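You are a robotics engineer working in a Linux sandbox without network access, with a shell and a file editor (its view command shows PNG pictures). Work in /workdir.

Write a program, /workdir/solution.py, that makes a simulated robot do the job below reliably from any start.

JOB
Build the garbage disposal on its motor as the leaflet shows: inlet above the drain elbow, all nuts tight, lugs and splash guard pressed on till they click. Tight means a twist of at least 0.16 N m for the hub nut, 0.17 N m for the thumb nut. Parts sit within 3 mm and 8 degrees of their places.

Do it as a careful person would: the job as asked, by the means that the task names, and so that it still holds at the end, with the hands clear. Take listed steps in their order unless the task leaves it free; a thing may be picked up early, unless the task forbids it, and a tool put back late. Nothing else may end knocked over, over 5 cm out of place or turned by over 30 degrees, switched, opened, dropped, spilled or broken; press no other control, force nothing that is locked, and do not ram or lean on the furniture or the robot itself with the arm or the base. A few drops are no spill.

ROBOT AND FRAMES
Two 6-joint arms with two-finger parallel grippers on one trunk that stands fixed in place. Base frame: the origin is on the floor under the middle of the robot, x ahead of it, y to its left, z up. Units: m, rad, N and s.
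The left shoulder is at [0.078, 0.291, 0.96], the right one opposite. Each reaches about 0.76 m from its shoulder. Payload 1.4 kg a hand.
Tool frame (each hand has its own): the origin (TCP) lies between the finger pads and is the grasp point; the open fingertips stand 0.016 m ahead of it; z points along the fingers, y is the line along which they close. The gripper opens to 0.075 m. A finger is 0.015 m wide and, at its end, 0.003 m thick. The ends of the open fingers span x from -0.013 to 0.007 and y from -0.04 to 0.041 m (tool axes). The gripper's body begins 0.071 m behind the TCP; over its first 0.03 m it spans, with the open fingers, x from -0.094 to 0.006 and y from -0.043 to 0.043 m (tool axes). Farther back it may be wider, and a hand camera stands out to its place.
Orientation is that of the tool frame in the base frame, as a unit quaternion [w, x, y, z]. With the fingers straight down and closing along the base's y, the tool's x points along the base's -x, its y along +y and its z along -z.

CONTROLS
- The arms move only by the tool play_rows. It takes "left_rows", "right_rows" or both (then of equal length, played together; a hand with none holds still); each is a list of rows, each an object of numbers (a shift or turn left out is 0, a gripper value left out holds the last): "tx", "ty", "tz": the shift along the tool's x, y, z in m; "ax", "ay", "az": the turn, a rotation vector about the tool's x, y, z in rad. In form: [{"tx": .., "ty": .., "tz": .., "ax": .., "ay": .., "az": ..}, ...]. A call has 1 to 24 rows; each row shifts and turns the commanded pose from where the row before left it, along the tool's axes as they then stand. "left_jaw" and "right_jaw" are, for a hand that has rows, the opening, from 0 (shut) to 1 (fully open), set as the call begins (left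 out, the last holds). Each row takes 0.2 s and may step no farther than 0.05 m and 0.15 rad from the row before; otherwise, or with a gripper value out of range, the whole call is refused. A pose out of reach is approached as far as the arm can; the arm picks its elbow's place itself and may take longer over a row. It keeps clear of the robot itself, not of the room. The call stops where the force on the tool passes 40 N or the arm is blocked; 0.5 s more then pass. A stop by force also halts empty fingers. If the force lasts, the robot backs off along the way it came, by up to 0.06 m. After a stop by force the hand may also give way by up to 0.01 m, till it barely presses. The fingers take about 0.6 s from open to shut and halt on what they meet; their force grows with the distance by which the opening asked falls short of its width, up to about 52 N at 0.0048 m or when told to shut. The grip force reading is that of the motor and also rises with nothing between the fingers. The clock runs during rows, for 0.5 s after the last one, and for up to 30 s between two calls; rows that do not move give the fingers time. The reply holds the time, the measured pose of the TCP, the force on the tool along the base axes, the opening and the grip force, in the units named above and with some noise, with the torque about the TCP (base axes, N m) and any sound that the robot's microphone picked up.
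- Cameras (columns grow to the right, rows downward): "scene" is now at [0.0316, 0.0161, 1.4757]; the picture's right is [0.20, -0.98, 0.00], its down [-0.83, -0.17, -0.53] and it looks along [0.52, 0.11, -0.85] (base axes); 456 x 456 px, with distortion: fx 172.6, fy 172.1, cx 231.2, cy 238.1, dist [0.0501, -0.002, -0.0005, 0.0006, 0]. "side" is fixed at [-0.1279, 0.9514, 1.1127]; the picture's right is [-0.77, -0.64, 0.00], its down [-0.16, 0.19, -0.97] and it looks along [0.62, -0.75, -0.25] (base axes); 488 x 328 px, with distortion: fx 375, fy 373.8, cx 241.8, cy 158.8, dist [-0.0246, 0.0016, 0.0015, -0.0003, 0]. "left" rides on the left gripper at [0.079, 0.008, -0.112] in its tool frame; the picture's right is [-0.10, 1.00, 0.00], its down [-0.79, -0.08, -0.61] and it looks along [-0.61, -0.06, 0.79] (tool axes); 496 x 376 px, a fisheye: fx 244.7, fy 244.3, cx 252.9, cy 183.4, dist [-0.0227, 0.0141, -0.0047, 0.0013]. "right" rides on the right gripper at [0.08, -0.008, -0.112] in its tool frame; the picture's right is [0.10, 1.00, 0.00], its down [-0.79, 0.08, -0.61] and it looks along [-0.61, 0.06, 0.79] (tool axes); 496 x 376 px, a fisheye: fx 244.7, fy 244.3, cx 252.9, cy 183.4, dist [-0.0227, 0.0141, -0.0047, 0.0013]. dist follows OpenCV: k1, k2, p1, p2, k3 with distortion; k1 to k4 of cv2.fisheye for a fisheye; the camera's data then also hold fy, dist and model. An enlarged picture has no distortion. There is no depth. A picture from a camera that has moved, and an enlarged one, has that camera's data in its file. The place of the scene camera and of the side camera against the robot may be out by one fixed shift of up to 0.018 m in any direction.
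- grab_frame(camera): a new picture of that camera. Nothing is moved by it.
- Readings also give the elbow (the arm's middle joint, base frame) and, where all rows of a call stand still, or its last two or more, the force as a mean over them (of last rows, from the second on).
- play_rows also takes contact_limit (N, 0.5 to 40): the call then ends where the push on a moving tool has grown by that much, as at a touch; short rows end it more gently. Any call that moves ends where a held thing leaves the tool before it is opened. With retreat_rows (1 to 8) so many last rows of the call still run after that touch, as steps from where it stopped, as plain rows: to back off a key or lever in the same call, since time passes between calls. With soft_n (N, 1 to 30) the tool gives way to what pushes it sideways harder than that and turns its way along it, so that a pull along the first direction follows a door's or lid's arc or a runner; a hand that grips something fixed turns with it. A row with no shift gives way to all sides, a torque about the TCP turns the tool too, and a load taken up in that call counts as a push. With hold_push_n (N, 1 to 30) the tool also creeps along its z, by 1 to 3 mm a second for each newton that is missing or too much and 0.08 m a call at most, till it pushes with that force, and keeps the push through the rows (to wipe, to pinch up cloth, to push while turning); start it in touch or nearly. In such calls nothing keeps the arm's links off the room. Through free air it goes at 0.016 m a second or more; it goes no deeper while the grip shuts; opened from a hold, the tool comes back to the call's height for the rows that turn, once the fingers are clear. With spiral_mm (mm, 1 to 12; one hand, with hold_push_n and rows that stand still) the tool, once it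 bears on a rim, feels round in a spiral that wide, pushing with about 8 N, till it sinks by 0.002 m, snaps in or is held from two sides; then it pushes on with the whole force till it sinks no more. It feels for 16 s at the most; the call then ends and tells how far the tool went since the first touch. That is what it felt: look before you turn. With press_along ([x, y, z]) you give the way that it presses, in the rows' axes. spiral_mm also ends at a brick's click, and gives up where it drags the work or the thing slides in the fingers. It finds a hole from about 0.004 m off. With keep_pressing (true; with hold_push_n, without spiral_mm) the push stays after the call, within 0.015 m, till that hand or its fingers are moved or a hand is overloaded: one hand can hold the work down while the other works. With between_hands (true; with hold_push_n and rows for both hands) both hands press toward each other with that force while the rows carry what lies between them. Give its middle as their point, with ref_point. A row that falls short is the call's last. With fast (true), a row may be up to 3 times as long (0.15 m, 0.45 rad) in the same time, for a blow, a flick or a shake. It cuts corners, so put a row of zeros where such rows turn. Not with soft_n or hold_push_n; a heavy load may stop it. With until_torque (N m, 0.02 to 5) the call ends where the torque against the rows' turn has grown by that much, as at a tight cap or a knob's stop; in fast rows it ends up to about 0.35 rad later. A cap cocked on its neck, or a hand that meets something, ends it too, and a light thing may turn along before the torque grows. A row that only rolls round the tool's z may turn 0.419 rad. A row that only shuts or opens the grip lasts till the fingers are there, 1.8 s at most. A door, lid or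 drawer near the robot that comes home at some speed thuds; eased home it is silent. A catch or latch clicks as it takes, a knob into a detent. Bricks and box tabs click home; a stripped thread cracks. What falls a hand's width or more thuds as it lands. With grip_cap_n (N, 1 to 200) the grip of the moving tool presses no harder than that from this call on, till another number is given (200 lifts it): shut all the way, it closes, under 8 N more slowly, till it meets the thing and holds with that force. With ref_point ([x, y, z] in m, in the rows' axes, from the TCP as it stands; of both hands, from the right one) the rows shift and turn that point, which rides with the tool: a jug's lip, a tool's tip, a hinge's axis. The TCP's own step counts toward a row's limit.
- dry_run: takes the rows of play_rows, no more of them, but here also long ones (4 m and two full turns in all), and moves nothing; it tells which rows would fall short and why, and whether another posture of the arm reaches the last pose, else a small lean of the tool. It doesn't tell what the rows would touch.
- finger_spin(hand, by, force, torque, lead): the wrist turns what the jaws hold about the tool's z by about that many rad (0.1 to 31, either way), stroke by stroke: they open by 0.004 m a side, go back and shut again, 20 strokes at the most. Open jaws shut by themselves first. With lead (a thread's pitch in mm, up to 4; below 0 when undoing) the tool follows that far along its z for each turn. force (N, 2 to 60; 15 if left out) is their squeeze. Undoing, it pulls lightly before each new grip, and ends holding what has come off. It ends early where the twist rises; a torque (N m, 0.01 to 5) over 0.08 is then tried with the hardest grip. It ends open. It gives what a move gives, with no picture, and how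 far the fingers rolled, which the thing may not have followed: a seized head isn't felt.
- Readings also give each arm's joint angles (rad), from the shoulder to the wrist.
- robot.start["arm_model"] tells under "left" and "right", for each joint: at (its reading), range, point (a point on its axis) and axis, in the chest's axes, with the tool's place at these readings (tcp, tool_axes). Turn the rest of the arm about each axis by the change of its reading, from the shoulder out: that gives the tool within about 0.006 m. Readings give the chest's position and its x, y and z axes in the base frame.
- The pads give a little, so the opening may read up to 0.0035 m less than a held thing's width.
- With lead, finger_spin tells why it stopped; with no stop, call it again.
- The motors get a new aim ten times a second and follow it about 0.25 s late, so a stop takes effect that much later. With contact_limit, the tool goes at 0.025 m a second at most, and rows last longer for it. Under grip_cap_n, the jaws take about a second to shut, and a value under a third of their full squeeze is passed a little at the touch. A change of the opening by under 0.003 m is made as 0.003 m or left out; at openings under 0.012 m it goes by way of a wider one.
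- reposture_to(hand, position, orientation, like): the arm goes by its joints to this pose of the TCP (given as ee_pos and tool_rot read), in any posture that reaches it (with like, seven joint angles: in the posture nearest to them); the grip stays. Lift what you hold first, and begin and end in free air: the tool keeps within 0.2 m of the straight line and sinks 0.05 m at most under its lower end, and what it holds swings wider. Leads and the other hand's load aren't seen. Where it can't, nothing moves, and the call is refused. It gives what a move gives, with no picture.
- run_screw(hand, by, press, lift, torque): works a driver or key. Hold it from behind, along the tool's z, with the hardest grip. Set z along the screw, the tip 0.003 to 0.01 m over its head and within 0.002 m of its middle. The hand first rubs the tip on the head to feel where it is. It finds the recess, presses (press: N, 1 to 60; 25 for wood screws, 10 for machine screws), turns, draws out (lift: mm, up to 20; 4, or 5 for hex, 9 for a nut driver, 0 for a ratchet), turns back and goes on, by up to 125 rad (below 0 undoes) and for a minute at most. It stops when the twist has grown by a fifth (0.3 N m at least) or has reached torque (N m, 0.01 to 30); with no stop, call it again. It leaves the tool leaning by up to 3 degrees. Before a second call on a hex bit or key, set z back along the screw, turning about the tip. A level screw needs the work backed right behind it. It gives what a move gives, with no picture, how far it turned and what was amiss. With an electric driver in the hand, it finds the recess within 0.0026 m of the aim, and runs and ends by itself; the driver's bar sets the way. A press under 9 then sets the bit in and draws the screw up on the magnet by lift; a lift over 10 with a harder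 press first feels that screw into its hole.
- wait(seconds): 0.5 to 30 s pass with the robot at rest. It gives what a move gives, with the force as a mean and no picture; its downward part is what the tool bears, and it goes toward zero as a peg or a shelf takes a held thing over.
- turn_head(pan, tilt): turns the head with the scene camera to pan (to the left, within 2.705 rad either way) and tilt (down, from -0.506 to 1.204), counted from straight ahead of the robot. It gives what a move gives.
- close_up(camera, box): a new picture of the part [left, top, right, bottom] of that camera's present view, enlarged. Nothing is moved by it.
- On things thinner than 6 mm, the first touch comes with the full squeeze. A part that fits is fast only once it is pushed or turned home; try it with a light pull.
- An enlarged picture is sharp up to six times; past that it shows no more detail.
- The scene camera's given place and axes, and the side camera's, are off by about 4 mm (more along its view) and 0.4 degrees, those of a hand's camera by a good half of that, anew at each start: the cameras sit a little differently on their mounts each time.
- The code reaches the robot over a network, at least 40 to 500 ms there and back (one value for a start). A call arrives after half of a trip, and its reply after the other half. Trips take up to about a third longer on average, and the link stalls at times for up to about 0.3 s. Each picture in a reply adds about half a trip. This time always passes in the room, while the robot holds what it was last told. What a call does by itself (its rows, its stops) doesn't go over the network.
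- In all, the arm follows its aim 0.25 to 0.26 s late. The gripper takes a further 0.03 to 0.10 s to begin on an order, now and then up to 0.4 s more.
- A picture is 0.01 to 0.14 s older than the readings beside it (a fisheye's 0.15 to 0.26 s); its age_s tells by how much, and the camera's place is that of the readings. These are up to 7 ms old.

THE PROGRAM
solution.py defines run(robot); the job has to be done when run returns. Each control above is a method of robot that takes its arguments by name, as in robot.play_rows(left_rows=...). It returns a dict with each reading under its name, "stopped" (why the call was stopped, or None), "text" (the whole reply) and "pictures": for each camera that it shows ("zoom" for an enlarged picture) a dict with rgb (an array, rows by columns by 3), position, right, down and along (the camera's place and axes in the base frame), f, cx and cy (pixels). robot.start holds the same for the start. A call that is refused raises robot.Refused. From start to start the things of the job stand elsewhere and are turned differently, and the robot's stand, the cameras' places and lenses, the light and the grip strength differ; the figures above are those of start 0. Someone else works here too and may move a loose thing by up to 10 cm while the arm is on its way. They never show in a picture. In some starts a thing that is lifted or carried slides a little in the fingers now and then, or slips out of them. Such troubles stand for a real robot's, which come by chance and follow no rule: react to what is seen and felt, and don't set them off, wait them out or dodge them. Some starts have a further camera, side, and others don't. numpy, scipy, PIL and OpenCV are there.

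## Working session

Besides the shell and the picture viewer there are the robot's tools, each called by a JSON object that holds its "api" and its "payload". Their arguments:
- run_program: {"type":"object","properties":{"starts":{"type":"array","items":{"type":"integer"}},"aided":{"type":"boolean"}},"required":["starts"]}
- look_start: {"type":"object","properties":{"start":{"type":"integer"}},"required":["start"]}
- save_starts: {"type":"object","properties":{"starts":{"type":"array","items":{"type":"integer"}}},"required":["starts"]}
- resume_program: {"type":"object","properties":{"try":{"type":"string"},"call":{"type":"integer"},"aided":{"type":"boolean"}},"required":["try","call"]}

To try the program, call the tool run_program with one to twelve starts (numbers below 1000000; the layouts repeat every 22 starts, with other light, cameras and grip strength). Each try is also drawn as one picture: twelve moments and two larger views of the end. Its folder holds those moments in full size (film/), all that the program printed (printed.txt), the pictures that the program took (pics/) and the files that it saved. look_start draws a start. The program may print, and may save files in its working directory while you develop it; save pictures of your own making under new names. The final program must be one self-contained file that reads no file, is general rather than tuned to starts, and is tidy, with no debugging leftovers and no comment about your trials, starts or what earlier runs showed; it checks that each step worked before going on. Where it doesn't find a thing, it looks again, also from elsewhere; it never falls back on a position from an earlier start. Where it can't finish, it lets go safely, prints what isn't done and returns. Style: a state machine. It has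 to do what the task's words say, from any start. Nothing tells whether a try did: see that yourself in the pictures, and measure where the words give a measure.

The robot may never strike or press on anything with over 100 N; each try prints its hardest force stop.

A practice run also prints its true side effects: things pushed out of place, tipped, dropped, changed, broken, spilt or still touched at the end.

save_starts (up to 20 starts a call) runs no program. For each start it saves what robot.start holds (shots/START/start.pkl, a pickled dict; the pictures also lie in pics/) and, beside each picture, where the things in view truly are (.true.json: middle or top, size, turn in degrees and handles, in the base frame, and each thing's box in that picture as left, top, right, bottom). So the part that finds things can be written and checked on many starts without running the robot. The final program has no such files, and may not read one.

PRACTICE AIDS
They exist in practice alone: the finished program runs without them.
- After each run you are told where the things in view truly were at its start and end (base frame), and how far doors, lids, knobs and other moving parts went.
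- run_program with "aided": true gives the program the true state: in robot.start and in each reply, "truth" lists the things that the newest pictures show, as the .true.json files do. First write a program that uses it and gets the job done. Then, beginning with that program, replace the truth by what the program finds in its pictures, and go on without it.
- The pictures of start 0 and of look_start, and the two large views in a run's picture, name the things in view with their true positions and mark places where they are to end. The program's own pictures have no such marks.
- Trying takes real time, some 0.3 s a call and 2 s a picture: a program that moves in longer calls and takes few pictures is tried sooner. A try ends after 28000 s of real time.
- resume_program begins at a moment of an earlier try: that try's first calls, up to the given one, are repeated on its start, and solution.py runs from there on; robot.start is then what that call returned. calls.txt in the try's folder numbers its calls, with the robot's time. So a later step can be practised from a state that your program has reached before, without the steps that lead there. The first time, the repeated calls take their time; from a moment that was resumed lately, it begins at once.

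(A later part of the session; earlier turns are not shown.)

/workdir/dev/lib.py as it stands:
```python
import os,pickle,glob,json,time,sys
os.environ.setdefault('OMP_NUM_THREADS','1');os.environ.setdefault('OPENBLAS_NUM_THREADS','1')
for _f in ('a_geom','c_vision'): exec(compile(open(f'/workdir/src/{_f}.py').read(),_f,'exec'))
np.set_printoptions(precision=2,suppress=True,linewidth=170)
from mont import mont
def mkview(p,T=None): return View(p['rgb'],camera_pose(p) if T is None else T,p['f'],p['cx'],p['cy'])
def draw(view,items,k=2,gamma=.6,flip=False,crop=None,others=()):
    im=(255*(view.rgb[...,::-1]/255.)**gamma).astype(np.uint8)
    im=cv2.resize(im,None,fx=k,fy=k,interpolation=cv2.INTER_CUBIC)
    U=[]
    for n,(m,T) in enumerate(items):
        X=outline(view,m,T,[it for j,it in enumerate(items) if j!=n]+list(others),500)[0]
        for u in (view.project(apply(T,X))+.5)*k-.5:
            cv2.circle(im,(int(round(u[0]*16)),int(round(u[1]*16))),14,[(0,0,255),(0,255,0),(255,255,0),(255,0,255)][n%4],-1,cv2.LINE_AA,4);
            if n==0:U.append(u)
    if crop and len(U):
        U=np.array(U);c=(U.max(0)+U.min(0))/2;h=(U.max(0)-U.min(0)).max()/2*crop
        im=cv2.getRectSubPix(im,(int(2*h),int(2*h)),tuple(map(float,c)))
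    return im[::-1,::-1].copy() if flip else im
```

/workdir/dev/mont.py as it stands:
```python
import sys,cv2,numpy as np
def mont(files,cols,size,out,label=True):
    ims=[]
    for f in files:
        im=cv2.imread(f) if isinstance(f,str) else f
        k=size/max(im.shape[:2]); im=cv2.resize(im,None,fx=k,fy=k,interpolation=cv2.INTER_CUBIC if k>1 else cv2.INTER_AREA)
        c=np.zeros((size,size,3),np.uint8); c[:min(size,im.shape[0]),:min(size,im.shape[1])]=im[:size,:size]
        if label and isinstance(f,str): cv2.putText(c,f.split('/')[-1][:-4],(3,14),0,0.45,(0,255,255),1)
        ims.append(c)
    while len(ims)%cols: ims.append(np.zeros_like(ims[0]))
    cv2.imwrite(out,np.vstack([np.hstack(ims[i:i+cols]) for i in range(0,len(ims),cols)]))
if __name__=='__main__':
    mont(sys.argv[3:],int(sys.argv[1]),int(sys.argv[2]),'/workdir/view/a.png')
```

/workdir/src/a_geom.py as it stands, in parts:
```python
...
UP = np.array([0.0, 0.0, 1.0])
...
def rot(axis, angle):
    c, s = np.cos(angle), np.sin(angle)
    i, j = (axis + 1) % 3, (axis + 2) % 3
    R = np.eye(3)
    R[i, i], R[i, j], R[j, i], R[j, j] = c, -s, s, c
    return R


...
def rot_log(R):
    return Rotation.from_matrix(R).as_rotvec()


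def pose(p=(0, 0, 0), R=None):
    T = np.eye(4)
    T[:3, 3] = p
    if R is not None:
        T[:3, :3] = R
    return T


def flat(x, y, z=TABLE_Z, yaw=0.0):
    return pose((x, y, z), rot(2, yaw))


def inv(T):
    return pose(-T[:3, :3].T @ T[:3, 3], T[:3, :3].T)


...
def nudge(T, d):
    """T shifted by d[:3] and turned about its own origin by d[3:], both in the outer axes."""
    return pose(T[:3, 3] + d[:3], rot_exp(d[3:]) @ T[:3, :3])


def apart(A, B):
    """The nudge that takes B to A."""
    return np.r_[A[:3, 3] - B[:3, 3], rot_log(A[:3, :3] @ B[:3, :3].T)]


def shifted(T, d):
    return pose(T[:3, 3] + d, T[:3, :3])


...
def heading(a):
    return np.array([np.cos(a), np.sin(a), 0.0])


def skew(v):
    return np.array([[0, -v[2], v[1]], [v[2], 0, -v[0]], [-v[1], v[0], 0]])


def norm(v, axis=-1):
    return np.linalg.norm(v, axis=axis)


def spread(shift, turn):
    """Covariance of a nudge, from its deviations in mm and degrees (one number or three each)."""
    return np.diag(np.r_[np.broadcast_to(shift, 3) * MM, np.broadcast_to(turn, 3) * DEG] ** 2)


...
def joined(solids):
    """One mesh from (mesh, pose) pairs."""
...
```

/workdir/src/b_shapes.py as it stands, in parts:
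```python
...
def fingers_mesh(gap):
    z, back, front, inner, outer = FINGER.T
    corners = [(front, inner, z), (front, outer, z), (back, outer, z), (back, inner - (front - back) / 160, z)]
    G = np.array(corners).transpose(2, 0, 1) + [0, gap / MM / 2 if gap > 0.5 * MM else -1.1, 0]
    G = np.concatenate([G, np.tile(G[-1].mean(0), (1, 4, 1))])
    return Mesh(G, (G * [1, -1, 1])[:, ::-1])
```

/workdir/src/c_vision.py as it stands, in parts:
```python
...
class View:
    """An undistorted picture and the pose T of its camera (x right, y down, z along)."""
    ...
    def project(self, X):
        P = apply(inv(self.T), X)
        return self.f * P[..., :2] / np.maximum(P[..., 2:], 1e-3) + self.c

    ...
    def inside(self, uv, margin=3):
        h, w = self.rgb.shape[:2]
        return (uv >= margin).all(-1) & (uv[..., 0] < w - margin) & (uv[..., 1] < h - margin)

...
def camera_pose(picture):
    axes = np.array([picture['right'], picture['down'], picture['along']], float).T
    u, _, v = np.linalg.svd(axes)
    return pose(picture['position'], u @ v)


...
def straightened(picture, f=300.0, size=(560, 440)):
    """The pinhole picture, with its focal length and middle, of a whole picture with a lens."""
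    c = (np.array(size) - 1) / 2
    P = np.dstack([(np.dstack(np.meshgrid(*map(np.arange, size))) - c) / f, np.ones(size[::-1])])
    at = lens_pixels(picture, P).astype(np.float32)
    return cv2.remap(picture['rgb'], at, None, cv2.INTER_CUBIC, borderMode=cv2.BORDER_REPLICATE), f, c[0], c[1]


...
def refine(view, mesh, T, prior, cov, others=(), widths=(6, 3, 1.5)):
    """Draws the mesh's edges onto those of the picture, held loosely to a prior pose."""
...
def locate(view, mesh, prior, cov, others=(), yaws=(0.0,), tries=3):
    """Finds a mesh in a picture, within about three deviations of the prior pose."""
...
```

```bash
cd /workdir; cat > src/d_kin.py <<'E'


# ---------------------------------------------------------------- arm geometry

SIDES = {'left': 1, 'right': -1}
FINGERS_DOWN = np.diag([-1.0, 1.0, -1.0])
UPPER_ARM, FOREARM = np.array([0, 0, 0.264]), np.array([0.245, 0, 0.06])
WRIST, HAND = np.array([0, 0, -0.074]), np.array([-0.044, 0, -0.1663])
LIMITS = np.array([[-2.5, 2.5], [-1.53, 2.05], [-1.53, 1.48], [-3.1, -0.035], [-1.53, 1.53], [-2.05, 2.05]])


def arm_base(side):
    return np.array([0.06, 0.3 * side, 0.96])


def joint_angles(reading, side):
    """The six angles of the model, from the seven that are read."""
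    q = np.asarray(reading, float)
    return np.array([-side * q[0], q[1], q[3] - np.pi / 2, q[4] - np.pi / 2, side * (q[5] - np.pi / 2), side * q[6]])


def chain(a, side):
    """A point on each joint's axis, the axes, and the pose of the TCP."""
    points, axes, p, R = [], [], arm_base(side), np.eye(3)
    for angle, axis, link in zip(a, (2, 1, 1, 1, 0, 2), ((0.02, 0, 0), UPPER_ARM, FOREARM, WRIST, (0, 0, 0), HAND)):
        points.append(p)
        axes.append(R[:, axis])
        R = R @ rot(axis, angle)
        p = p + R @ link
    return np.array(points), np.array(axes), pose(p, R @ FINGERS_DOWN)


def solve_arm(T, side):
    """Joint angles for a pose of the TCP, and the reach in m that is left to spare (below 0: out of reach)."""
    R = T[:3, :3] @ FINGERS_DOWN
    knuckle = T[:3, 3] - R @ HAND - arm_base(side)
    swing = np.arctan2(knuckle[1], knuckle[0])
    M = rot(2, -swing) @ R
    pitch = np.arctan2(M[0, 2], M[2, 2])
    r = np.hypot(*knuckle[:2]) - 0.02 - WRIST[2] * np.sin(pitch)
    z = knuckle[2] - WRIST[2] * np.cos(pitch)
    upper, fore, span = norm(UPPER_ARM), norm(FOREARM), np.hypot(r, z)
    bend = np.arccos(np.clip((span ** 2 - upper ** 2 - fore ** 2) / (2 * upper * fore), -1, 1))
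    shoulder = np.arctan2(r, z) - np.arctan2(fore * np.sin(bend), upper + fore * np.cos(bend))
    elbow = bend - np.arctan2(FOREARM[0], FOREARM[2])
    a = np.array([swing, shoulder, elbow, pitch - shoulder - elbow, -np.arcsin(np.clip(M[1, 2], -1, 1)),
                  np.arctan2(M[1, 0], M[1, 1])])
    room = np.minimum(a - LIMITS[:, 0], LIMITS[:, 1] - a).min()
    return a, min(upper + fore - span, 0.2 * room)


def tool_axes(yaw, tilt=0.0):
    """Fingers down with a level closing line; their back faces the heading yaw and their tips lean that way by tilt."""
    return rot(2, yaw) @ rot(1, -tilt) @ FINGERS_DOWN


def gravity_torques(a, side):
    points, axes, T = chain(a, side)
    centres = [(points[1] + points[2]) / 2, (points[2] + points[3]) / 2, (points[3] + points[4]) / 2,
               points[4] + 0.07 * T[:3, 2]]
    weights = np.array([14.4, 9.6, 4.6, 9.3])
    moments = np.cross(np.array(centres)[None] - points[:, None], -UP) * weights[:, None]
    carried = np.arange(4)[None] >= np.arange(6).clip(0, 4)[:, None] - 1
    return ((moments * carried[..., None]).sum(1) * axes).sum(1)
E
cat > dev/x_e1.py <<'E'
import pickle
def quat(q): return Rotation.from_quat([q[1],q[2],q[3],q[0]]).as_matrix()
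class XA:
    def __init__(s,robot,h): s.robot=robot;s.h=h;s.side=SIDES[h];s.take(robot.start)
    def take(s,r): s.r=r;s.T=pose(r[s.h+'_ee_pos'],quat(r[s.h+'_tool_rot']));s.a=joint_angles(r[s.h+'_joint angles'],s.side)
    def play(s,Ts,still=0,jaw=None,**kw):
        rows=[];P=s.T
        for T in Ts:
            d=apart(T,P);n=int(max(1,np.ceil(norm(d[:3])/.045),np.ceil(norm(d[3:])/.14)))
            for i in range(n):
                Q=nudge(P,d/n);D=inv(P)@Q;rows.append(dict(zip(('tx','ty','tz','ax','ay','az'),map(float,np.r_[D[:3,3],rot_log(D[:3,:3])]))));P=Q
        rows+=[dict(tx=0.)]*still
        if jaw is not None: kw[s.h+'_jaw']=jaw
        for i in range(0,len(rows),24):
            r=s.robot.play_rows(**{s.h+'_rows':rows[i:i+24]},**kw)
            if r['stopped']: break
        s.take(r);return r
    def swing(s,T,**kw):
        b=solve_arm(T,s.side)[0];a=solve_arm(s.T,s.side)[0];n=int(np.ceil(max(abs(b-a).max()/.12,norm(T[:3,3]-s.T[:3,3])/.04)))
        return s.play([chain(a+(b-a)*(i+1)/n,s.side)[2] for i in range(n)],**kw)
    def park(s):
        s.play([pose((s.T[0,3],s.T[1,3],max(.97,s.T[2,3])),s.T[:3,:3])])
        s.swing(pose([.06+.17*np.cos(.6),s.side*(.3+.17*np.sin(.6)),1.0],tool_axes(s.side*.6)))
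E
cat > dev/x_e1b.py <<'E'
def run(robot):
    A={h:XA(robot,h) for h in SIDES}
    for a in A.values(): a.park()
    th=robot.start['truth'];rng=np.random.default_rng(0);log=[]
    m=np.array(th[0]['centre'])
    h=min(A,key=lambda h:norm(m[:2]-arm_base(SIDES[h])[:2]));a=A[h];B=arm_base(a.side)
    def snap(tag):
        r=robot.grab_frame(camera=h);log.append(dict(tag=tag,pic=r['pictures'][h],a=a.a,T=a.T,F=a.r[h+'_force'],side=a.side))
    n=0
    while n<30:
        az=np.arctan2(*(m-B)[1::-1])+rng.uniform(-.8,.8);r=rng.uniform(.28,.62);z=rng.uniform(.83,1.03)
        p=B+r*heading(az);p[2]=z
        T=pose(p,tool_axes(az+rng.uniform(-1.7,1.7),rng.uniform(-.1,.7)))
        if solve_arm(T,a.side)[1]<.008: continue
        if z<.96 and (norm((p-m)[:2])<.25 or norm(p[:2]-np.array(th[5]['centre'][:2]))<.2 or p[0]<.33): continue
        H=T.copy();H[2,3]=max(z,.97)
        if solve_arm(H,a.side)[1]<.004: continue
        a.swing(H)
        if z<.97: a.play([T])
        snap('a')
        if n%5==0:
            for d in ([0,.01,0],[0,-.01,0],[.01,0,0],[-.01,0,0],[0,0,.01],[0,0,-.01]):
                a.play([shifted(a.T,d)]);snap('b')
        if z<.97: a.play([H])
        n+=1
    pickle.dump((log,th),open('log.pkl','wb'))
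E
cat src/a_geom.py src/b_shapes.py src/c_vision.py src/d_kin.py dev/x_e1.py dev/x_e1b.py > solution.py; sed -i "s/for _f in ('a_geom','c_vision')/for _f in ('a_geom','b_shapes','c_vision','d_kin')/" dev/lib.py
cd dev; python3 - <<'E'
from lib import *
st=pickle.load(open('/workdir/shots/2/start.pkl','rb'))
for h,s in SIDES.items():
    a=joint_angles(st[h+'_joint angles'],s);T=chain(a,s)[2];print(T[:3,3],st[h+'_ee_pos'],solve_arm(T,s),a,gravity_torques(a,s))
E
```

```text
[0.3  0.45 1.03] [0.297, 0.4469, 1.027] (array([ 0.48,  0.16, -0.11, -0.08,  0.01, -0.48]), np.float64(0.00935926535897943)) [ 0.48  0.16 -0.11 -0.08  0.01 -0.48] [ 0.    5.98  4.68  0.04 -0.01 -0.  ]
[ 0.4  -0.3   0.88] [0.3985, -0.299, 0.8834] (array([ 0.  ,  0.47,  0.06, -0.53, -0.  ,  0.  ]), np.float64(0.09915926535897929)) [ 0.    0.47  0.06 -0.53 -0.    0.  ] [0.   8.21 4.53 0.01 0.   0.  ]
```

{"api": "run_program", "payload": {"starts": [14,18,33], "aided": true}}

```text
start 14: the program ran to its end; ended at 183 s after 149 calls; force stops 0; side effects: none; picture: runs/012_start14/film.png
truly, at the start (base frame, m): disposal motor middle [0.452, 0.276, 0.823], turned -88.0 degrees; shaft seal middle [0.239, 0.343, 0.745], turned -27.0 degrees; turntable middle [0.455, 0.076, 0.748], turned -97.0 degrees; grind ring middle [0.312, 0.535, 0.756], turned -94.0 degrees; chamber gasket middle [0.349, 0.762, 0.744], turned -73.0 degrees; disposal hopper middle [0.553, 0.527, 0.782], turned 163.0 degrees; mounting ring middle [0.507, -0.136, 0.748], turned 95.0 degrees; disposal stopper middle [0.337, 0.05, 0.755], turned 94.0 degrees; swivel lug middle [0.288, 0.332, 0.745], turned -147.0 degrees; swivel lug middle [0.3, 0.211, 0.745], turned 30.0 degrees; hub nut middle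 [0.238, 0.024, 0.746], turned -63.0 degrees; thumb nut middle [0.318, 0.255, 0.754], turned -156.0 degrees; thumb nut middle [0.579, 0.229, 0.754], turned 178.0 degrees; thumb nut middle [0.309, 0.136, 0.754], turned -74.0 degrees; splash guard middle [0.35, -0.105, 0.75], turned -84.0 degrees
truly, at the end (base frame, m): disposal motor middle [0.452, 0.276, 0.823], turned -88.0 degrees; shaft seal middle [0.239, 0.343, 0.745], turned -27.0 degrees; turntable middle [0.455, 0.076, 0.748], turned -97.0 degrees; grind ring middle [0.312, 0.535, 0.756], turned -94.0 degrees; chamber gasket middle [0.349, 0.762, 0.744], turned -73.0 degrees; disposal hopper middle [0.553, 0.527, 0.782], turned 163.0 degrees; mounting ring middle [0.507, -0.136, 0.748], turned 95.0 degrees; disposal stopper middle [0.337, 0.05, 0.755], turned 94.0 degrees; swivel lug middle [0.288, 0.332, 0.745], turned -147.0 degrees; swivel lug middle [0.3, 0.211, 0.745], turned 30.0 degrees; hub nut middle [0.238, 0.024, 0.746], turned -63.0 degrees; thumb nut middle [0.318, 0.255, 0.754], turned -156.0 degrees; thumb nut middle [0.579, 0.229, 0.754], turned 178.0 degrees; thumb nut middle [0.309, 0.136, 0.754], turned -74.0 degrees; splash guard middle [0.35, -0.105, 0.75], turned -84.0 degrees

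start 18: the program ran to its end; ended at 162 s after 154 calls; force stops 0; side effects: none; picture: runs/012_start18/film.png
truly, at the start (base frame, m): disposal motor middle [0.491, -0.16, 0.823], turned -90.0 degrees; shaft seal middle [0.324, -0.052, 0.745], turned -116.0 degrees; turntable middle [0.505, -0.358, 0.748], turned 91.0 degrees; grind ring middle [0.302, 0.057, 0.756], turned -2.0 degrees; chamber gasket middle [0.314, 0.244, 0.744], turned -48.0 degrees; disposal hopper middle [0.614, 0.17, 0.782], turned 142.0 degrees; mounting ring middle [0.539, -0.521, 0.748], turned 177.0 degrees; disposal stopper middle [0.316, -0.253, 0.755], turned -70.0 degrees; swivel lug middle [0.453, 0.061, 0.745], turned 12.0 degrees; swivel lug middle [0.656, -0.158, 0.745], turned -118.0 degrees; hub nut middle [0.308, -0.549, 0.746], turned -175.0 degrees; thumb nut middle [0.311, -0.416, 0.754], turned 64.0 degrees; thumb nut middle [0.397, -0.011, 0.754], turned -164.0 degrees; thumb nut middle [0.279, -0.481, 0.754], turned 39.0 degrees; splash guard middle [0.406, -0.497, 0.75], turned -87.0 degrees
truly, at the end (base frame, m): disposal motor middle [0.491, -0.16, 0.823], turned -90.0 degrees; shaft seal middle [0.324, -0.052, 0.745], turned -116.0 degrees; turntable middle [0.505, -0.358, 0.748], turned 91.0 degrees; grind ring middle [0.302, 0.057, 0.756], turned -2.0 degrees; chamber gasket middle [0.314, 0.244, 0.744], turned -48.0 degrees; disposal hopper middle [0.614, 0.17, 0.782], turned 142.0 degrees; mounting ring middle [0.539, -0.521, 0.748], turned 177.0 degrees; disposal stopper middle [0.316, -0.253, 0.755], turned -70.0 degrees; swivel lug middle [0.453, 0.061, 0.745], turned 12.0 degrees; swivel lug middle [0.656, -0.158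, 0.745], turned -118.0 degrees; hub nut middle [0.308, -0.549, 0.746], turned -175.0 degrees; thumb nut middle [0.311, -0.416, 0.754], turned 64.0 degrees; thumb nut middle [0.397, -0.011, 0.754], turned -164.0 degrees; thumb nut middle [0.279, -0.481, 0.754], turned 39.0 degrees; splash guard middle [0.406, -0.497, 0.75], turned -87.0 degrees

start 33: the program ran to its end; ended at 169 s after 156 calls; force stops 0; side effects: none; picture: runs/012_start33/film.png
truly, at the start (base frame, m): disposal motor middle [0.495, 0.297, 0.823], turned -91.0 degrees; shaft seal middle [0.341, 0.328, 0.745], turned 165.0 degrees; turntable middle [0.573, 0.07, 0.748], turned 11.0 degrees; grind ring middle [0.33, 0.515, 0.756], turned -168.0 degrees; chamber gasket middle [0.388, 0.721, 0.744], turned 6.0 degrees; disposal hopper middle [0.657, 0.59, 0.782], turned 7.0 degrees; mounting ring middle [0.592, -0.101, 0.748], turned -6.0 degrees; disposal stopper middle [0.443, 0.084, 0.755], turned -79.0 degrees; swivel lug middle [0.368, 0.274, 0.745], turned 146.0 degrees; swivel lug middle [0.644, 0.367, 0.745], turned -172.0 degrees; hub nut middle [0.276, 0.255, 0.746], turned -71.0 degrees; thumb nut middle [0.453, 0.494, 0.754], turned -81.0 degrees; thumb nut middle [0.325, 0.165, 0.754], turned 54.0 degrees; thumb nut middle [0.293, 0.404, 0.754], turned -45.0 degrees; splash guard middle [0.45, -0.141, 0.75], turned 174.0 degrees
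truly, at the end (base frame, m): disposal motor middle [0.495, 0.297, 0.823], turned -91.0 degrees; shaft seal middle [0.341, 0.328, 0.745], turned 165.0 degrees; turntable middle [0.573, 0.07, 0.748], turned 11.0 degrees; grind ring middle [0.33, 0.515, 0.756], turned -168.0 degrees; chamber gasket middle [0.388, 0.721, 0.744], turned 6.0 degrees; disposal hopper middle [0.657, 0.59, 0.782], turned 7.0 degrees; mounting ring middle [0.592, -0.101, 0.748], turned -6.0 degrees; disposal stopper middle [0.443, 0.084, 0.755], turned -79.0 degrees; swivel lug middle [0.368, 0.274, 0.745], turned 146.0 degrees; swivel lug middle [0.644, 0.367, 0.745], turned -172.0 degrees; hub nut middle [0.276, 0.255, 0.746], turned -71.0 degrees; thumb nut middle [0.453, 0.494, 0.754], turned -81.0 degrees; thumb nut middle [0.325, 0.165, 0.754], turned 54.0 degrees; thumb nut middle [0.293, 0.404, 0.754], turned -45.0 degrees; splash guard middle [0.45, -0.141, 0.75], turned 174.0 degrees; disposal leaflet middle [0.784, 0.121, 0.873], turned -88.0 degrees
```

```bash
cd /workdir/dev; cat >> lib.py <<'E'
KIND={'disposal motor':'motor','shaft seal':'seal','chamber gasket':'gasket','disposal hopper':'hopper','disposal stopper':'stopper','swivel lug':'lug'}
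def tkind(t): return KIND.get(t['name'],t['name'])
def tpose(t):
    k=tkind(t);y=np.radians(t['yaw']);o=np.array({'motor':(11,0),'hopper':(-13.5,0),'mounting ring':(0,-2.5)}.get(k,(0,0))+(0,))*MM
    c=np.array(t['centre'])-rot(2,y)@o
    return flat(c[0],c[1],t['foot_top_z'][0],y+(30*DEG if k=='mounting ring' else 0))
E
cat > e1.py <<'E'
from lib import *
out={}
for s in (14,18,33):
    log,th=pickle.load(open(f'../runs/012_start{s}/log.pkl','rb'))
    sol=[(MESHES[tkind(t)],tpose(t)) for t in th if tkind(t) in MESHES]
    mount=None;R=[];t0=time.time()
    for e in log:
        im=straightened(e['pic']);v=View(im[0],camera_pose(e['pic']),*im[1:])
        F=fingers_mesh(.075)
        if mount is None:
            A=np.eye(6);A[:3,3:]=-skew(e['T'][:3,3]-v.T[:3,3])
            f=locate(v,F,e['T'],A@spread(2.5,.25)@A.T,[(PALM,e['T'])]);mount=inv(f.T)@v.T;print(f.score,apart(mount,inv(e['T'])@v.T)*[1e3,1e3,1e3,57,57,57])
        v.T=e['T']@mount
        oth=[(F,e['T']),(PALM,e['T'])]
        vis=[(m,T) for m,T in sol if v.inside(v.project(T[:3,3]),-40)]
        if not vis: continue
        eye=pose(e['T'][:3,3]);sc=joined([(m,inv(eye)@T) for m,T in vis]);sc.middle=np.mean([T[:3,3] for m,T in vis],0)-eye[:3,3];sc.middle=v.T[:3,3]+v.T[:3,2]*.3-eye[:3,3];sc.radius=.2
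        f=locate(v,sc,eye,spread(10,2.5),oth)
        f=refine(v,sc,f.T,eye,spread(20,5),oth,(4,2,1.5))
        Tt=eye@inv(f.T)@e['T']
        R.append(dict(tag=e['tag'],a=e['a'],T=e['T'],Tt=Tt,score=f.score,n=f.points,cov=f.cov,side=e['side'],F=e['F']))
    out[s]=R;print(s,time.time()-t0,np.array([r['score'] for r in R]))
pickle.dump(out,open('e1.pkl','wb'))
for r in out[14][:22]:
    print(r['tag'],round(r['score'],2),r['a'],apart(r['Tt'],r['T'])*[1e3,1e3,1e3,57.3,57.3,57.3],(solve_arm(r['Tt'],r['side'])[0]-r['a'])*57.3)
E
python3 e1.py
```

```text
0.7254883258795249 [-0.23 -1.44 -2.52 -0.4  -0.21 -0.61]
14 13.524190664291382 [0.73 0.76 0.7  0.92 0.71 0.73 0.72 0.69 0.7  0.7  0.68 0.72 0.75 0.75 0.74 0.73 0.73 0.74 0.74 0.74 0.74 0.73 0.73 0.53 0.72 0.67 0.66 0.73 0.75 0.72 0.78 0.8  0.78
 0.78 0.78 0.78 0.75 0.73 0.7  0.78 0.7  0.68 0.7  0.7  0.69 0.69 0.71 0.75 0.67 0.69 0.68]
0.6637863850145646 [-4.92 -0.13  3.71 -0.49 -0.16 -0.08]
18 18.47573947906494 [0.77 0.76 0.76 0.76 0.75 0.77 0.77 0.69 0.68 0.71 0.87 0.69 0.7  0.69 0.7  0.68 0.7  0.68 0.69 0.7  0.7  0.69 0.74 0.73 0.75 0.76 0.76 0.75 0.75 0.74 0.69 0.7  0.7
 0.74 0.74 0.74 0.73 0.74 0.72 0.75 0.33 0.69 0.76 0.78 0.68 0.68 0.69 0.69 0.69 0.7  0.68 0.82 0.76 0.71 0.67 0.67 0.67 0.69 0.69 0.7  0.68 0.68 0.74 0.52 0.48]
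0.6708187181765242 [-1.7  -0.11  4.68  0.02  0.59 -0.38]
33 16.879358291625977 [0.75 0.74 0.74 0.74 0.74 0.75 0.76 0.7  0.7  0.67 0.7  0.85 0.86 0.85 0.85 0.85 0.86 0.85 0.72 0.67 0.68 0.69 0.7  0.7  0.71 0.69 0.71 0.69 0.7  0.69 0.71 0.71 0.72
 0.72 0.69 0.71 0.72 0.71 0.71 0.71 0.66 0.74 0.74 0.73 0.72 0.74 0.73 0.73 0.73 0.73 0.74 0.73 0.66 0.69 0.57 0.57 0.56 0.55 0.73 0.71 0.72 0.76]
a 0.73 [ 0.58  0.07  0.09 -0.08 -0.47 -1.75] [ 3.38  3.13  4.79  0.61 -4.9  -2.97] [ 1.51 -1.94  1.31 -1.35 -2.04 -5.24]
a 0.76 [-0.85  0.02  0.3  -0.66  0.2   0.51] [-5.61 -4.3   0.03 -1.16 -0.96 -4.21] [-1.03 -1.68  2.05 -2.4  -1.16 -3.  ]
a 0.7 [ 0.35  0.36 -0.3  -0.08 -0.16 -1.45] [ 2.4   0.94  0.73 -1.07 -3.47 -3.28] [ 1.13 -2.31  2.79 -2.63 -2.33 -4.51]
a 0.92 [ 0.52  0.2  -0.13 -0.12  0.55  1.46] [ 0.5   0.13  2.42 -2.37 -1.67 -2.55] [ 1.51 -0.97  0.23 -1.55 -3.13 -4.28]
a 0.71 [-0.02  0.35 -0.21 -0.16  0.12  1.38] [-3.63 -0.16  2.74 -1.97 -2.07 -3.52] [ 0.82 -2.85  3.32 -3.07 -2.14 -4.2 ]
b 0.73 [-0.    0.34 -0.21 -0.16  0.12  1.35] [-3.27 -2.35  2.95 -1.92 -2.02 -3.64] [ 0.59 -2.48  2.89 -2.78 -2.17 -4.14]
b 0.72 [-0.02  0.34 -0.21 -0.16  0.12  1.37] [-3.71 -0.08  2.84 -1.92 -2.08 -3.41] [ 0.83 -2.75  3.2  -3.09 -2.08 -4.2 ]
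b 0.69 [-0.02  0.38 -0.25 -0.15  0.12  1.37] [-3.35 -0.71  2.53 -1.97 -2.07 -3.37] [ 0.7  -2.72  3.4  -3.17 -2.07 -4.1 ]
b 0.7 [-0.02  0.35 -0.21 -0.16  0.12  1.37] [-3.07 -0.49  1.98 -1.91 -1.96 -3.32] [ 0.74 -2.51  3.08 -2.99 -1.99 -4.02]
b 0.7 [-0.02  0.35 -0.25 -0.13  0.12  1.37] [-3.36 -0.62  2.4  -2.   -2.24 -3.38] [ 0.8  -2.78  3.29 -3.21 -2.09 -4.12]
b 0.68 [-0.02  0.35 -0.21 -0.16  0.12  1.37] [-3.3  -0.26  2.31 -1.91 -2.12 -3.37] [ 0.73 -2.65  3.18 -3.05 -1.99 -4.05]
a 0.72 [ 0.26  0.12  0.15 -0.16 -0.5  -1.81] [ 3.73 -1.46  3.31 -0.97 -4.93 -3.05] [ 0.78 -2.28  2.07 -2.07 -1.97 -4.63]
a 0.75 [ 0.66 -0.24  0.46 -0.75 -0.2  -0.31] [-1.27  7.91  7.81  1.35 -1.93 -4.71] [ 2.75 -0.35 -0.92  0.39 -3.89 -6.44]
a 0.75 [-0.39  0.36 -0.28 -0.16  0.31  1.31] [-4.75 -2.45  2.16 -2.09 -0.59 -3.58] [ 0.2  -2.56  3.07 -2.8  -2.09 -3.68]
a 0.74 [-0.6   0.41 -0.37 -0.38  0.08  0.21] [-3.01 -1.2   0.58 -1.35 -1.73 -3.86] [-0.1  -3.    4.4  -3.86 -1.47 -3.33]
a 0.73 [-0.02  0.07  0.15 -0.19  0.36  1.69] [-6.01 -4.42 -2.46 -1.99 -1.66 -3.51] [ 0.3  -3.42  4.02 -3.51 -1.93 -3.97]
b 0.73 [ 0.02  0.07  0.16 -0.19  0.36  1.66] [-6.64 -3.93 -2.79 -1.84 -1.78 -3.39] [ 0.45 -3.69  4.3  -3.77 -1.9  -4.12]
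b 0.74 [-0.02  0.07  0.16 -0.19  0.36  1.69] [-6.34 -2.78 -2.65 -1.9  -1.65 -3.19] [ 0.63 -3.56  4.25 -3.68 -1.86 -4.01]
b 0.74 [-0.02  0.1   0.12 -0.18  0.36  1.69] [-5.95 -2.55 -2.32 -1.96 -1.67 -3.14] [ 0.68 -3.45  4.16 -3.73 -1.92 -4.01]
b 0.74 [-0.01  0.07  0.16 -0.19  0.36  1.69] [-6.87 -3.12 -3.02 -1.78 -1.59 -3.21] [ 0.46 -3.55  4.24 -3.7  -1.81 -3.84]
b 0.74 [-0.01  0.07  0.12 -0.15  0.36  1.69] [-6.93 -3.6  -3.16 -1.77 -1.87 -3.27] [ 0.31 -3.79  4.63 -3.97 -1.81 -3.92]
b 0.73 [-0.01  0.07  0.16 -0.18  0.36  1.69] [-6.85 -3.21 -2.6  -1.91 -1.7  -3.24] [ 0.5  -3.55  4.28 -3.67 -1.87 -3.98]
```

```bash
cd /workdir/dev; cat > e1b.py <<'E'
from lib import *
out=pickle.load(open('e1.pkl','rb'))
U=np.array([1e3]*3+[57.3]*3)
def feats(r,use):
    P,A,T=chain(r['a'],r['side']);p=T[:3,3];J=np.r_[np.cross(A,p-P).T,A.T];tau=gravity_torques(r['a'],r['side']);F={}
    F['off']=J*DEG*2
    F['tool']=np.kron(np.eye(2),T[:3,:3])*np.array([3*MM]*3+[2*DEG]*3)
    B=np.eye(6);B[:3,3:]=-skew(p-arm_base(r['side']));F['base']=B*np.array([5*MM]*3+[1*DEG]*3)
    F['sag']=(J*tau)[:,1:5]*DEG*np.array([.2,.2,1,1])
    F['sign']=(J*np.tanh(tau/.1))[:,3:5]*DEG*.5
    F['gain']=J*(r['a']-[0,.4,0,-.6,0,0])*DEG
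    F['sin']=np.c_[J*np.sin(r['a']),J*np.cos(r['a'])]*DEG
    F['sin2']=np.c_[J*np.sin(2*r['a']),J*np.cos(2*r['a'])]*DEG
    F['link']=np.r_[np.c_[P[2]-P[1],P[3]-P[2],P[4]-P[3]],np.zeros((3,3))]*.01
    return np.concatenate([F[k] for k in use],1)
for use in (['off'],['tool'],['off','base'],['off','tool'],['off','tool','base'],['off','tool','sag'],['off','tool','sag','base'],['off','tool','sag','base','sign'],['off','tool','sag','base','gain'],['off','tool','sag','base','sin'],['off','tool','sag','base','link'],['off','tool','sag','base','sin','sin2']):
    print(use)
    for s,R in out.items():
        R=[r for r in R if r['score']>.6 and r['tag']=='a' and r['n']>100]
        w=1/np.array([.6*MM]*3+[.15*DEG]*3)
        X=np.array([feats(r,use)*w[:,None] for r in R]);Y=np.array([apart(r['Tt'],chain(r['a'],r['side'])[2])*w for r in R])
        def fit(idx):
            x=X[idx].reshape(-1,X.shape[2]);return np.linalg.solve(x.T@x+np.eye(x.shape[1]),x.T@Y[idx].ravel())
        E=np.array([Y[i]-X[i]@fit([j for j in range(len(R)) if j!=i]) for i in range(len(R))])/w*U
        print('  ',s,len(R),'loo',np.sqrt((E**2).mean(0)),fit(list(range(len(R)))) if use in(['off','tool','sag'],) else '')
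E
python3 e1b.py
```

```text
['off']
   14 25 loo [4.01 4.52 3.62 0.7  0.64 0.44] 
   18 26 loo [ 8.1  11.48  8.32  0.88  0.5   0.82] 
   33 28 loo [3.13 5.21 2.27 0.8  0.5  0.43] 
['tool']
   14 25 loo [4.21 4.98 4.19 1.81 2.25 0.52] 
   18 26 loo [ 7.21 16.07  9.64  4.07  4.33  0.85] 
   33 28 loo [1.87 6.29 2.68 1.69 1.26 0.43] 
['off', 'base']
   14 25 loo [3.16 2.94 3.72 0.59 0.58 0.44] 
   18 26 loo [2.48 2.15 7.62 0.68 0.69 0.81] 
   33 28 loo [0.97 2.66 2.33 0.47 0.38 0.43] 
['off', 'tool']
   14 25 loo [4.09 4.7  3.64 0.73 0.65 0.44] 
   18 26 loo [ 8.19 11.2   8.17  0.88  0.53  0.8 ] 
   33 28 loo [3.41 5.13 2.26 0.67 0.42 0.43] 
['off', 'tool', 'base']
   14 25 loo [3.46 3.14 3.75 0.6  0.56 0.44] 
   18 26 loo [2.53 2.04 7.62 0.73 0.57 0.79] 
   33 28 loo [1.28 2.58 2.17 0.31 0.32 0.43] 
['off', 'tool', 'sag']
   14 25 loo [4.12 4.73 4.06 0.69 0.67 0.44] [ 0.19 -1.11  0.19 -0.44 -0.9  -1.07  0.74  0.42  2.43  0.03 -0.19  0.86  0.09  0.23  0.62  1.97]
   18 26 loo [ 7.77 11.49  7.44  0.87  0.75  0.82] [-0.95  2.53 -5.55  2.43  0.46  0.15 -3.34  0.59 -3.54 -0.17 -0.15 -0.45 -0.6   9.49 -1.48  3.22]
   33 28 loo [3.3  5.32 2.02 0.67 0.44 0.43] [ 0.04  0.93 -1.04  0.8   0.03  0.45 -1.13  0.04 -1.07 -0.03 -0.49 -0.47 -0.28  1.34  0.38  1.55]
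['off', 'tool', 'sag', 'base']
   14 25 loo [3.46 3.15 4.17 0.58 0.57 0.45] 
   18 26 loo [2.59 1.97 7.36 0.82 0.55 0.8 ] 
   33 28 loo [1.29 2.6  2.1  0.3  0.27 0.43] 
['off', 'tool', 'sag', 'base', 'sign']
   14 25 loo [3.5  3.17 4.18 0.58 0.57 0.45] 
   18 26 loo [2.6  1.97 7.37 0.84 0.56 0.81] 
   33 28 loo [1.19 2.49 2.07 0.33 0.26 0.45] 
['off', 'tool', 'sag', 'base', 'gain']
   14 25 loo [3.37 2.82 4.28 0.58 0.58 0.46] 
   18 26 loo [2.83 2.05 7.44 0.82 0.57 0.76] 
   33 28 loo [1.38 2.61 2.15 0.31 0.28 0.44] 
['off', 'tool', 'sag', 'base', 'sin']
   14 25 loo [3.37 2.86 4.34 0.59 0.61 0.49] 
   18 26 loo [3.12 2.22 7.62 0.79 0.53 0.78] 
   33 28 loo [1.42 2.71 2.23 0.29 0.29 0.45] 
['off', 'tool', 'sag', 'base', 'link']
   14 25 loo [3.43 2.79 4.1  0.59 0.58 0.44] 
   18 26 loo [2.76 1.99 7.48 0.81 0.56 0.8 ] 
   33 28 loo [1.37 2.57 2.15 0.31 0.26 0.43] 
['off', 'tool', 'sag', 'base', 'sin', 'sin2']
   14 25 loo [3.38 2.91 4.61 0.63 0.63 0.52] 
   18 26 loo [3.33 2.25 7.83 0.79 0.59 0.84] 
   33 28 loo [1.37 2.69 2.32 0.3  0.3  0.5 ] 
```

```bash
cd /workdir/dev; python3 - <<'E'
s=open('e1b.py').read();exec(s[:s.index("for use in")])
use=['off','base','tool','sag']
for s,R in out.items():
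    R=[r for r in R if r['score']>.6 and r['tag']=='a' and r['n']>100]
    w=1/np.array([.6*MM]*3+[.15*DEG]*3)
    X=np.array([feats(r,use)*w[:,None] for r in R]);Y=np.array([apart(r['Tt'],chain(r['a'],r['side'])[2])*w for r in R])
    X[:,:,6:12]*=3
    W=np.ones(len(R))
    for it in range(10):
        x=(X*W[:,None,None]).reshape(-1,X.shape[2]);th=np.linalg.solve(x.T@x+np.eye(x.shape[1]),x.T@(Y*W[:,None]).ravel())
        E=Y-X@th;W=1/np.sqrt(1+(E**2).mean(1)/4)
    print(s,'off',th[:6]*2,'base',th[6:9]*15,th[9:12]*3,'tool',th[12:15]*3,th[15:18]*2,'sag',th[18:]*[.2,.2,1,1])
    print(np.median(abs(E/w*U),0)*1.48)
    if s!=33:
      for r,e in zip(R,E):
        if (e**2).mean()>5: print(round(r['score'],2),r['n'],r['a'],r['T'][:3,3],e/w*U,np.sqrt(np.diag(r['cov']))*U,r['F'])
E
```

```text
14 off [ 0.16 -0.15 -0.55 -1.75 -2.11 -2.22] base [-7.85  1.02 -4.29] [ 0.18 -0.76  0.36] tool [-1.15  1.5  -1.32] [0.18 0.04 1.71] sag [ 0.01  0.14 -0.11  0.56]
[1.22 1.05 1.47 0.31 0.31 0.25]
0.92 426 [ 0.52  0.2  -0.13 -0.12  0.55  1.46] [0.32 0.5  1.02] [ 4.58  0.43  2.14 -0.59  0.13  0.64] [10.39  1.12  1.89  0.26  0.27  2.3 ] [5.2, 2.5, 3.9]
0.75 353 [ 0.66 -0.24  0.46 -0.75 -0.2  -0.31] [0.3  0.46 0.99] [ 0.55  3.11  4.03 -0.32  0.75 -0.68] [0.37 0.55 0.3  0.07 0.09 0.09] [-1.4, -3.4, -3.1]
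0.73 526 [-0.02  0.07  0.15 -0.19  0.36  1.69] [0.35 0.31 0.98] [-1.73 -1.47 -2.96  0.23 -0.29 -0.28] [0.77 0.33 0.63 0.1  0.12 0.08] [-1.1, -0.8, -0.9]
0.66 398 [-0.04 -0.08  0.22 -0.58  0.36  0.66] [0.38 0.32 1.02] [ 6.25  3.06 -8.94  0.71  0.52  0.18] [0.74 0.55 0.52 0.09 0.12 0.08] [7.0, -0.7, 4.8]
0.72 284 [ 0.54  0.31  0.08 -0.38 -0.03 -1.51] [0.34 0.51 0.93] [ 1.31 -1.01 -0.64 -0.25  0.66 -0.09] [0.32 0.29 0.26 0.08 0.1  0.04] [1.7, 0.6, 2.2]
0.78 178 [-0.65  0.17 -0.07 -0.26 -0.55 -1.26] [0.3  0.05 1.02] [ -5.4  -10.46   5.94   2.01  -1.4   -0.53] [7.22 4.64 3.14 0.74 0.72 2.27] [4.8, -1.6, 1.5]
0.7 504 [ 0.23  0.19 -0.13 -0.33  0.18  0.57] [0.4  0.39 1.02] [ 1.13 -1.5  -6.28  0.6   0.09 -0.16] [0.71 0.43 0.35 0.08 0.13 0.05] [3.2, -0.3, 1.1]
0.75 491 [-0.22  0.45 -0.43 -0.57 -0.14 -0.23] [0.52 0.19 1.03] [-3.85 -2.06  6.28  0.95 -0.21  0.47] [1.8  0.85 2.11 0.24 0.24 0.23] [-7.4, 1.5, -4.1]
0.67 566 [-0.29  0.25 -0.16 -0.11  0.67  1.54] [0.41 0.27 1.02] [-1.01 -1.03 -5.13  0.6  -0.23 -0.02] [1.15 0.55 0.7  0.09 0.12 0.13] [2.9, -0.4, 0.7]
0.68 313 [ 0.63  0.36 -0.26 -0.61 -0.07 -0.13] [0.42 0.56 1.01] [-9.81 -6.57 -5.61  0.46 -1.88  1.67] [0.53 0.94 0.61 0.16 0.13 0.25] [6.5, 4.8, 4.0]
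18 off [-0.08 -0.21  0.86  6.22  1.22 -0.14] base [27.34 -3.18 -4.61] [-0.15 -0.32 -0.18] tool [-1.36  0.25 -2.1 ] [0.5  0.04 0.06] sag [ 0.02 -0.03  0.65  0.88]
[1.51 1.32 1.4  0.31 0.29 0.54]
0.77 534 [ 0.94  0.41 -0.14 -0.91  0.09  0.13] [0.34 0.1  0.97] [-1.57 -0.8  -3.96  0.46 -0.3  -0.31] [0.71 0.58 0.62 0.16 0.12 0.11] [-4.4, -5.8, -2.5]
0.87 328 [ 0.9   0.2  -0.13 -0.15  0.55  1.45] [ 0.23 -0.01  1.02] [-2.49 -0.36 32.58 -2.81  0.66 -2.71] [9.4  3.08 5.52 0.5  0.49 2.06] [-3.5, -2.8, -4.7]
0.69 377 [ 0.34  0.34 -0.2  -0.13  0.1   1.4 ] [ 0.4  -0.21  0.99] [-0.03  3.7   0.11  0.13 -0.12  0.57] [0.22 0.16 0.22 0.04 0.06 0.04] [-2.9, 0.4, -1.5]
0.7 492 [ 1.03 -0.25  0.46 -0.76 -0.19 -0.29] [ 0.23 -0.06  0.99] [-1.44 -0.84 -0.33 -0.22  0.12 -0.7 ] [0.36 0.4  0.3  0.05 0.07 0.07] [1.8, 3.5, 2.9]
0.7 485 [-0.44  0.64 -0.08 -0.67  0.06  0.49] [ 0.42 -0.48  0.85] [ 0.26  1.28  4.24  0.12  0.04 -0.01] [0.22 0.23 0.25 0.11 0.14 0.06] [1.9, 0.3, 3.1]
0.69 405 [-0.02  0.38 -0.31 -0.14  0.3   1.3 ] [ 0.43 -0.3   1.  ] [ 0.45 -2.44 -0.81 -0.18  0.01 -0.66] [0.33 0.28 0.32 0.05 0.07 0.05] [-3.5, -0.4, -1.9]
0.74 421 [-0.22  0.39 -0.36 -0.39  0.08  0.21] [ 0.46 -0.39  1.01] [-0.33  1.69 -1.15  0.29 -0.11  0.68] [0.49 0.49 0.24 0.08 0.12 0.07] [-4.2, 1.9, -2.7]
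0.74 551 [ 0.36  0.05  0.16 -0.18  0.36  1.7 ] [ 0.32 -0.18  0.98] [-0.9  -0.97  0.98  0.   -0.74 -0.6 ] [0.83 0.5  0.96 0.12 0.16 0.09] [-1.3, -1.5, -1.4]
0.69 546 [ 0.07  0.19  0.09 -0.46 -0.32 -1.06] [ 0.41 -0.29  0.97] [ 0.19  1.58  3.    0.09 -0.11  0.15] [0.77 0.56 0.53 0.14 0.13 0.1 ] [3.2, 0.6, 3.1]
0.69 564 [ 0.35 -0.07  0.2  -0.56  0.36  0.65] [ 0.35 -0.16  1.02] [ 6.92  2.54  7.18  0.9  -1.66 -0.11] [0.63 0.48 0.7  0.09 0.09 0.08] [4.2, 2.2, 3.7]
0.82 497 [-0.28 -0.05  0.53 -1.14 -0.27 -0.35] [ 0.4  -0.43  0.95] [ 1.52  0.65  1.81  0.56  0.58 -0.16] [0.81 1.04 1.12 0.2  0.22 0.29] [3.5, 0.1, 4.5]
0.76 479 [-0.27  0.16 -0.07 -0.27 -0.56 -1.25] [ 0.37 -0.44  1.02] [-1.24 -0.99 -3.33 -0.28 -0.39  0.67] [1.1  1.98 0.83 0.38 0.17 0.15] [-7.0, 0.8, -4.9]
0.71 438 [ 1.15  0.31 -0.18 -0.28 -0.34 -1.13] [0.23 0.03 1.  ] [ 4.48  1.61  4.31  0.47 -0.3  -0.62] [0.38 0.4  0.36 0.05 0.1  0.05] [2.7, 5.9, 2.0]
0.68 413 [ 0.15  0.6  -0.46 -0.61  0.15  0.28] [ 0.54 -0.21  0.97] [  6.39  -4.92 -13.98   1.68  -0.37   1.77] [1.59 0.62 1.07 0.16 0.17 0.17] [-12.9, -0.7, -4.6]
0.74 434 [ 0.61  0.18 -0.13 -0.33  0.17  0.57] [ 0.34 -0.1   1.02] [ 3.46 -0.7  -0.1   0.3   0.04 -0.09] [0.64 0.52 0.99 0.15 0.11 0.08] [8.0, 3.9, 5.2]
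33 off [-0.02 -0.02  0.79  2.44  0.04  1.14] base [11.29  1.77 -2.57] [ 0.17 -1.28 -0.04] tool [-0.46 -0.59  0.9 ] [ 0.02 -0.92 -0.94] sag [ 0.07 -0.09  0.74  1.69]
[0.99 1.73 1.13 0.2  0.2  0.3 ]
```

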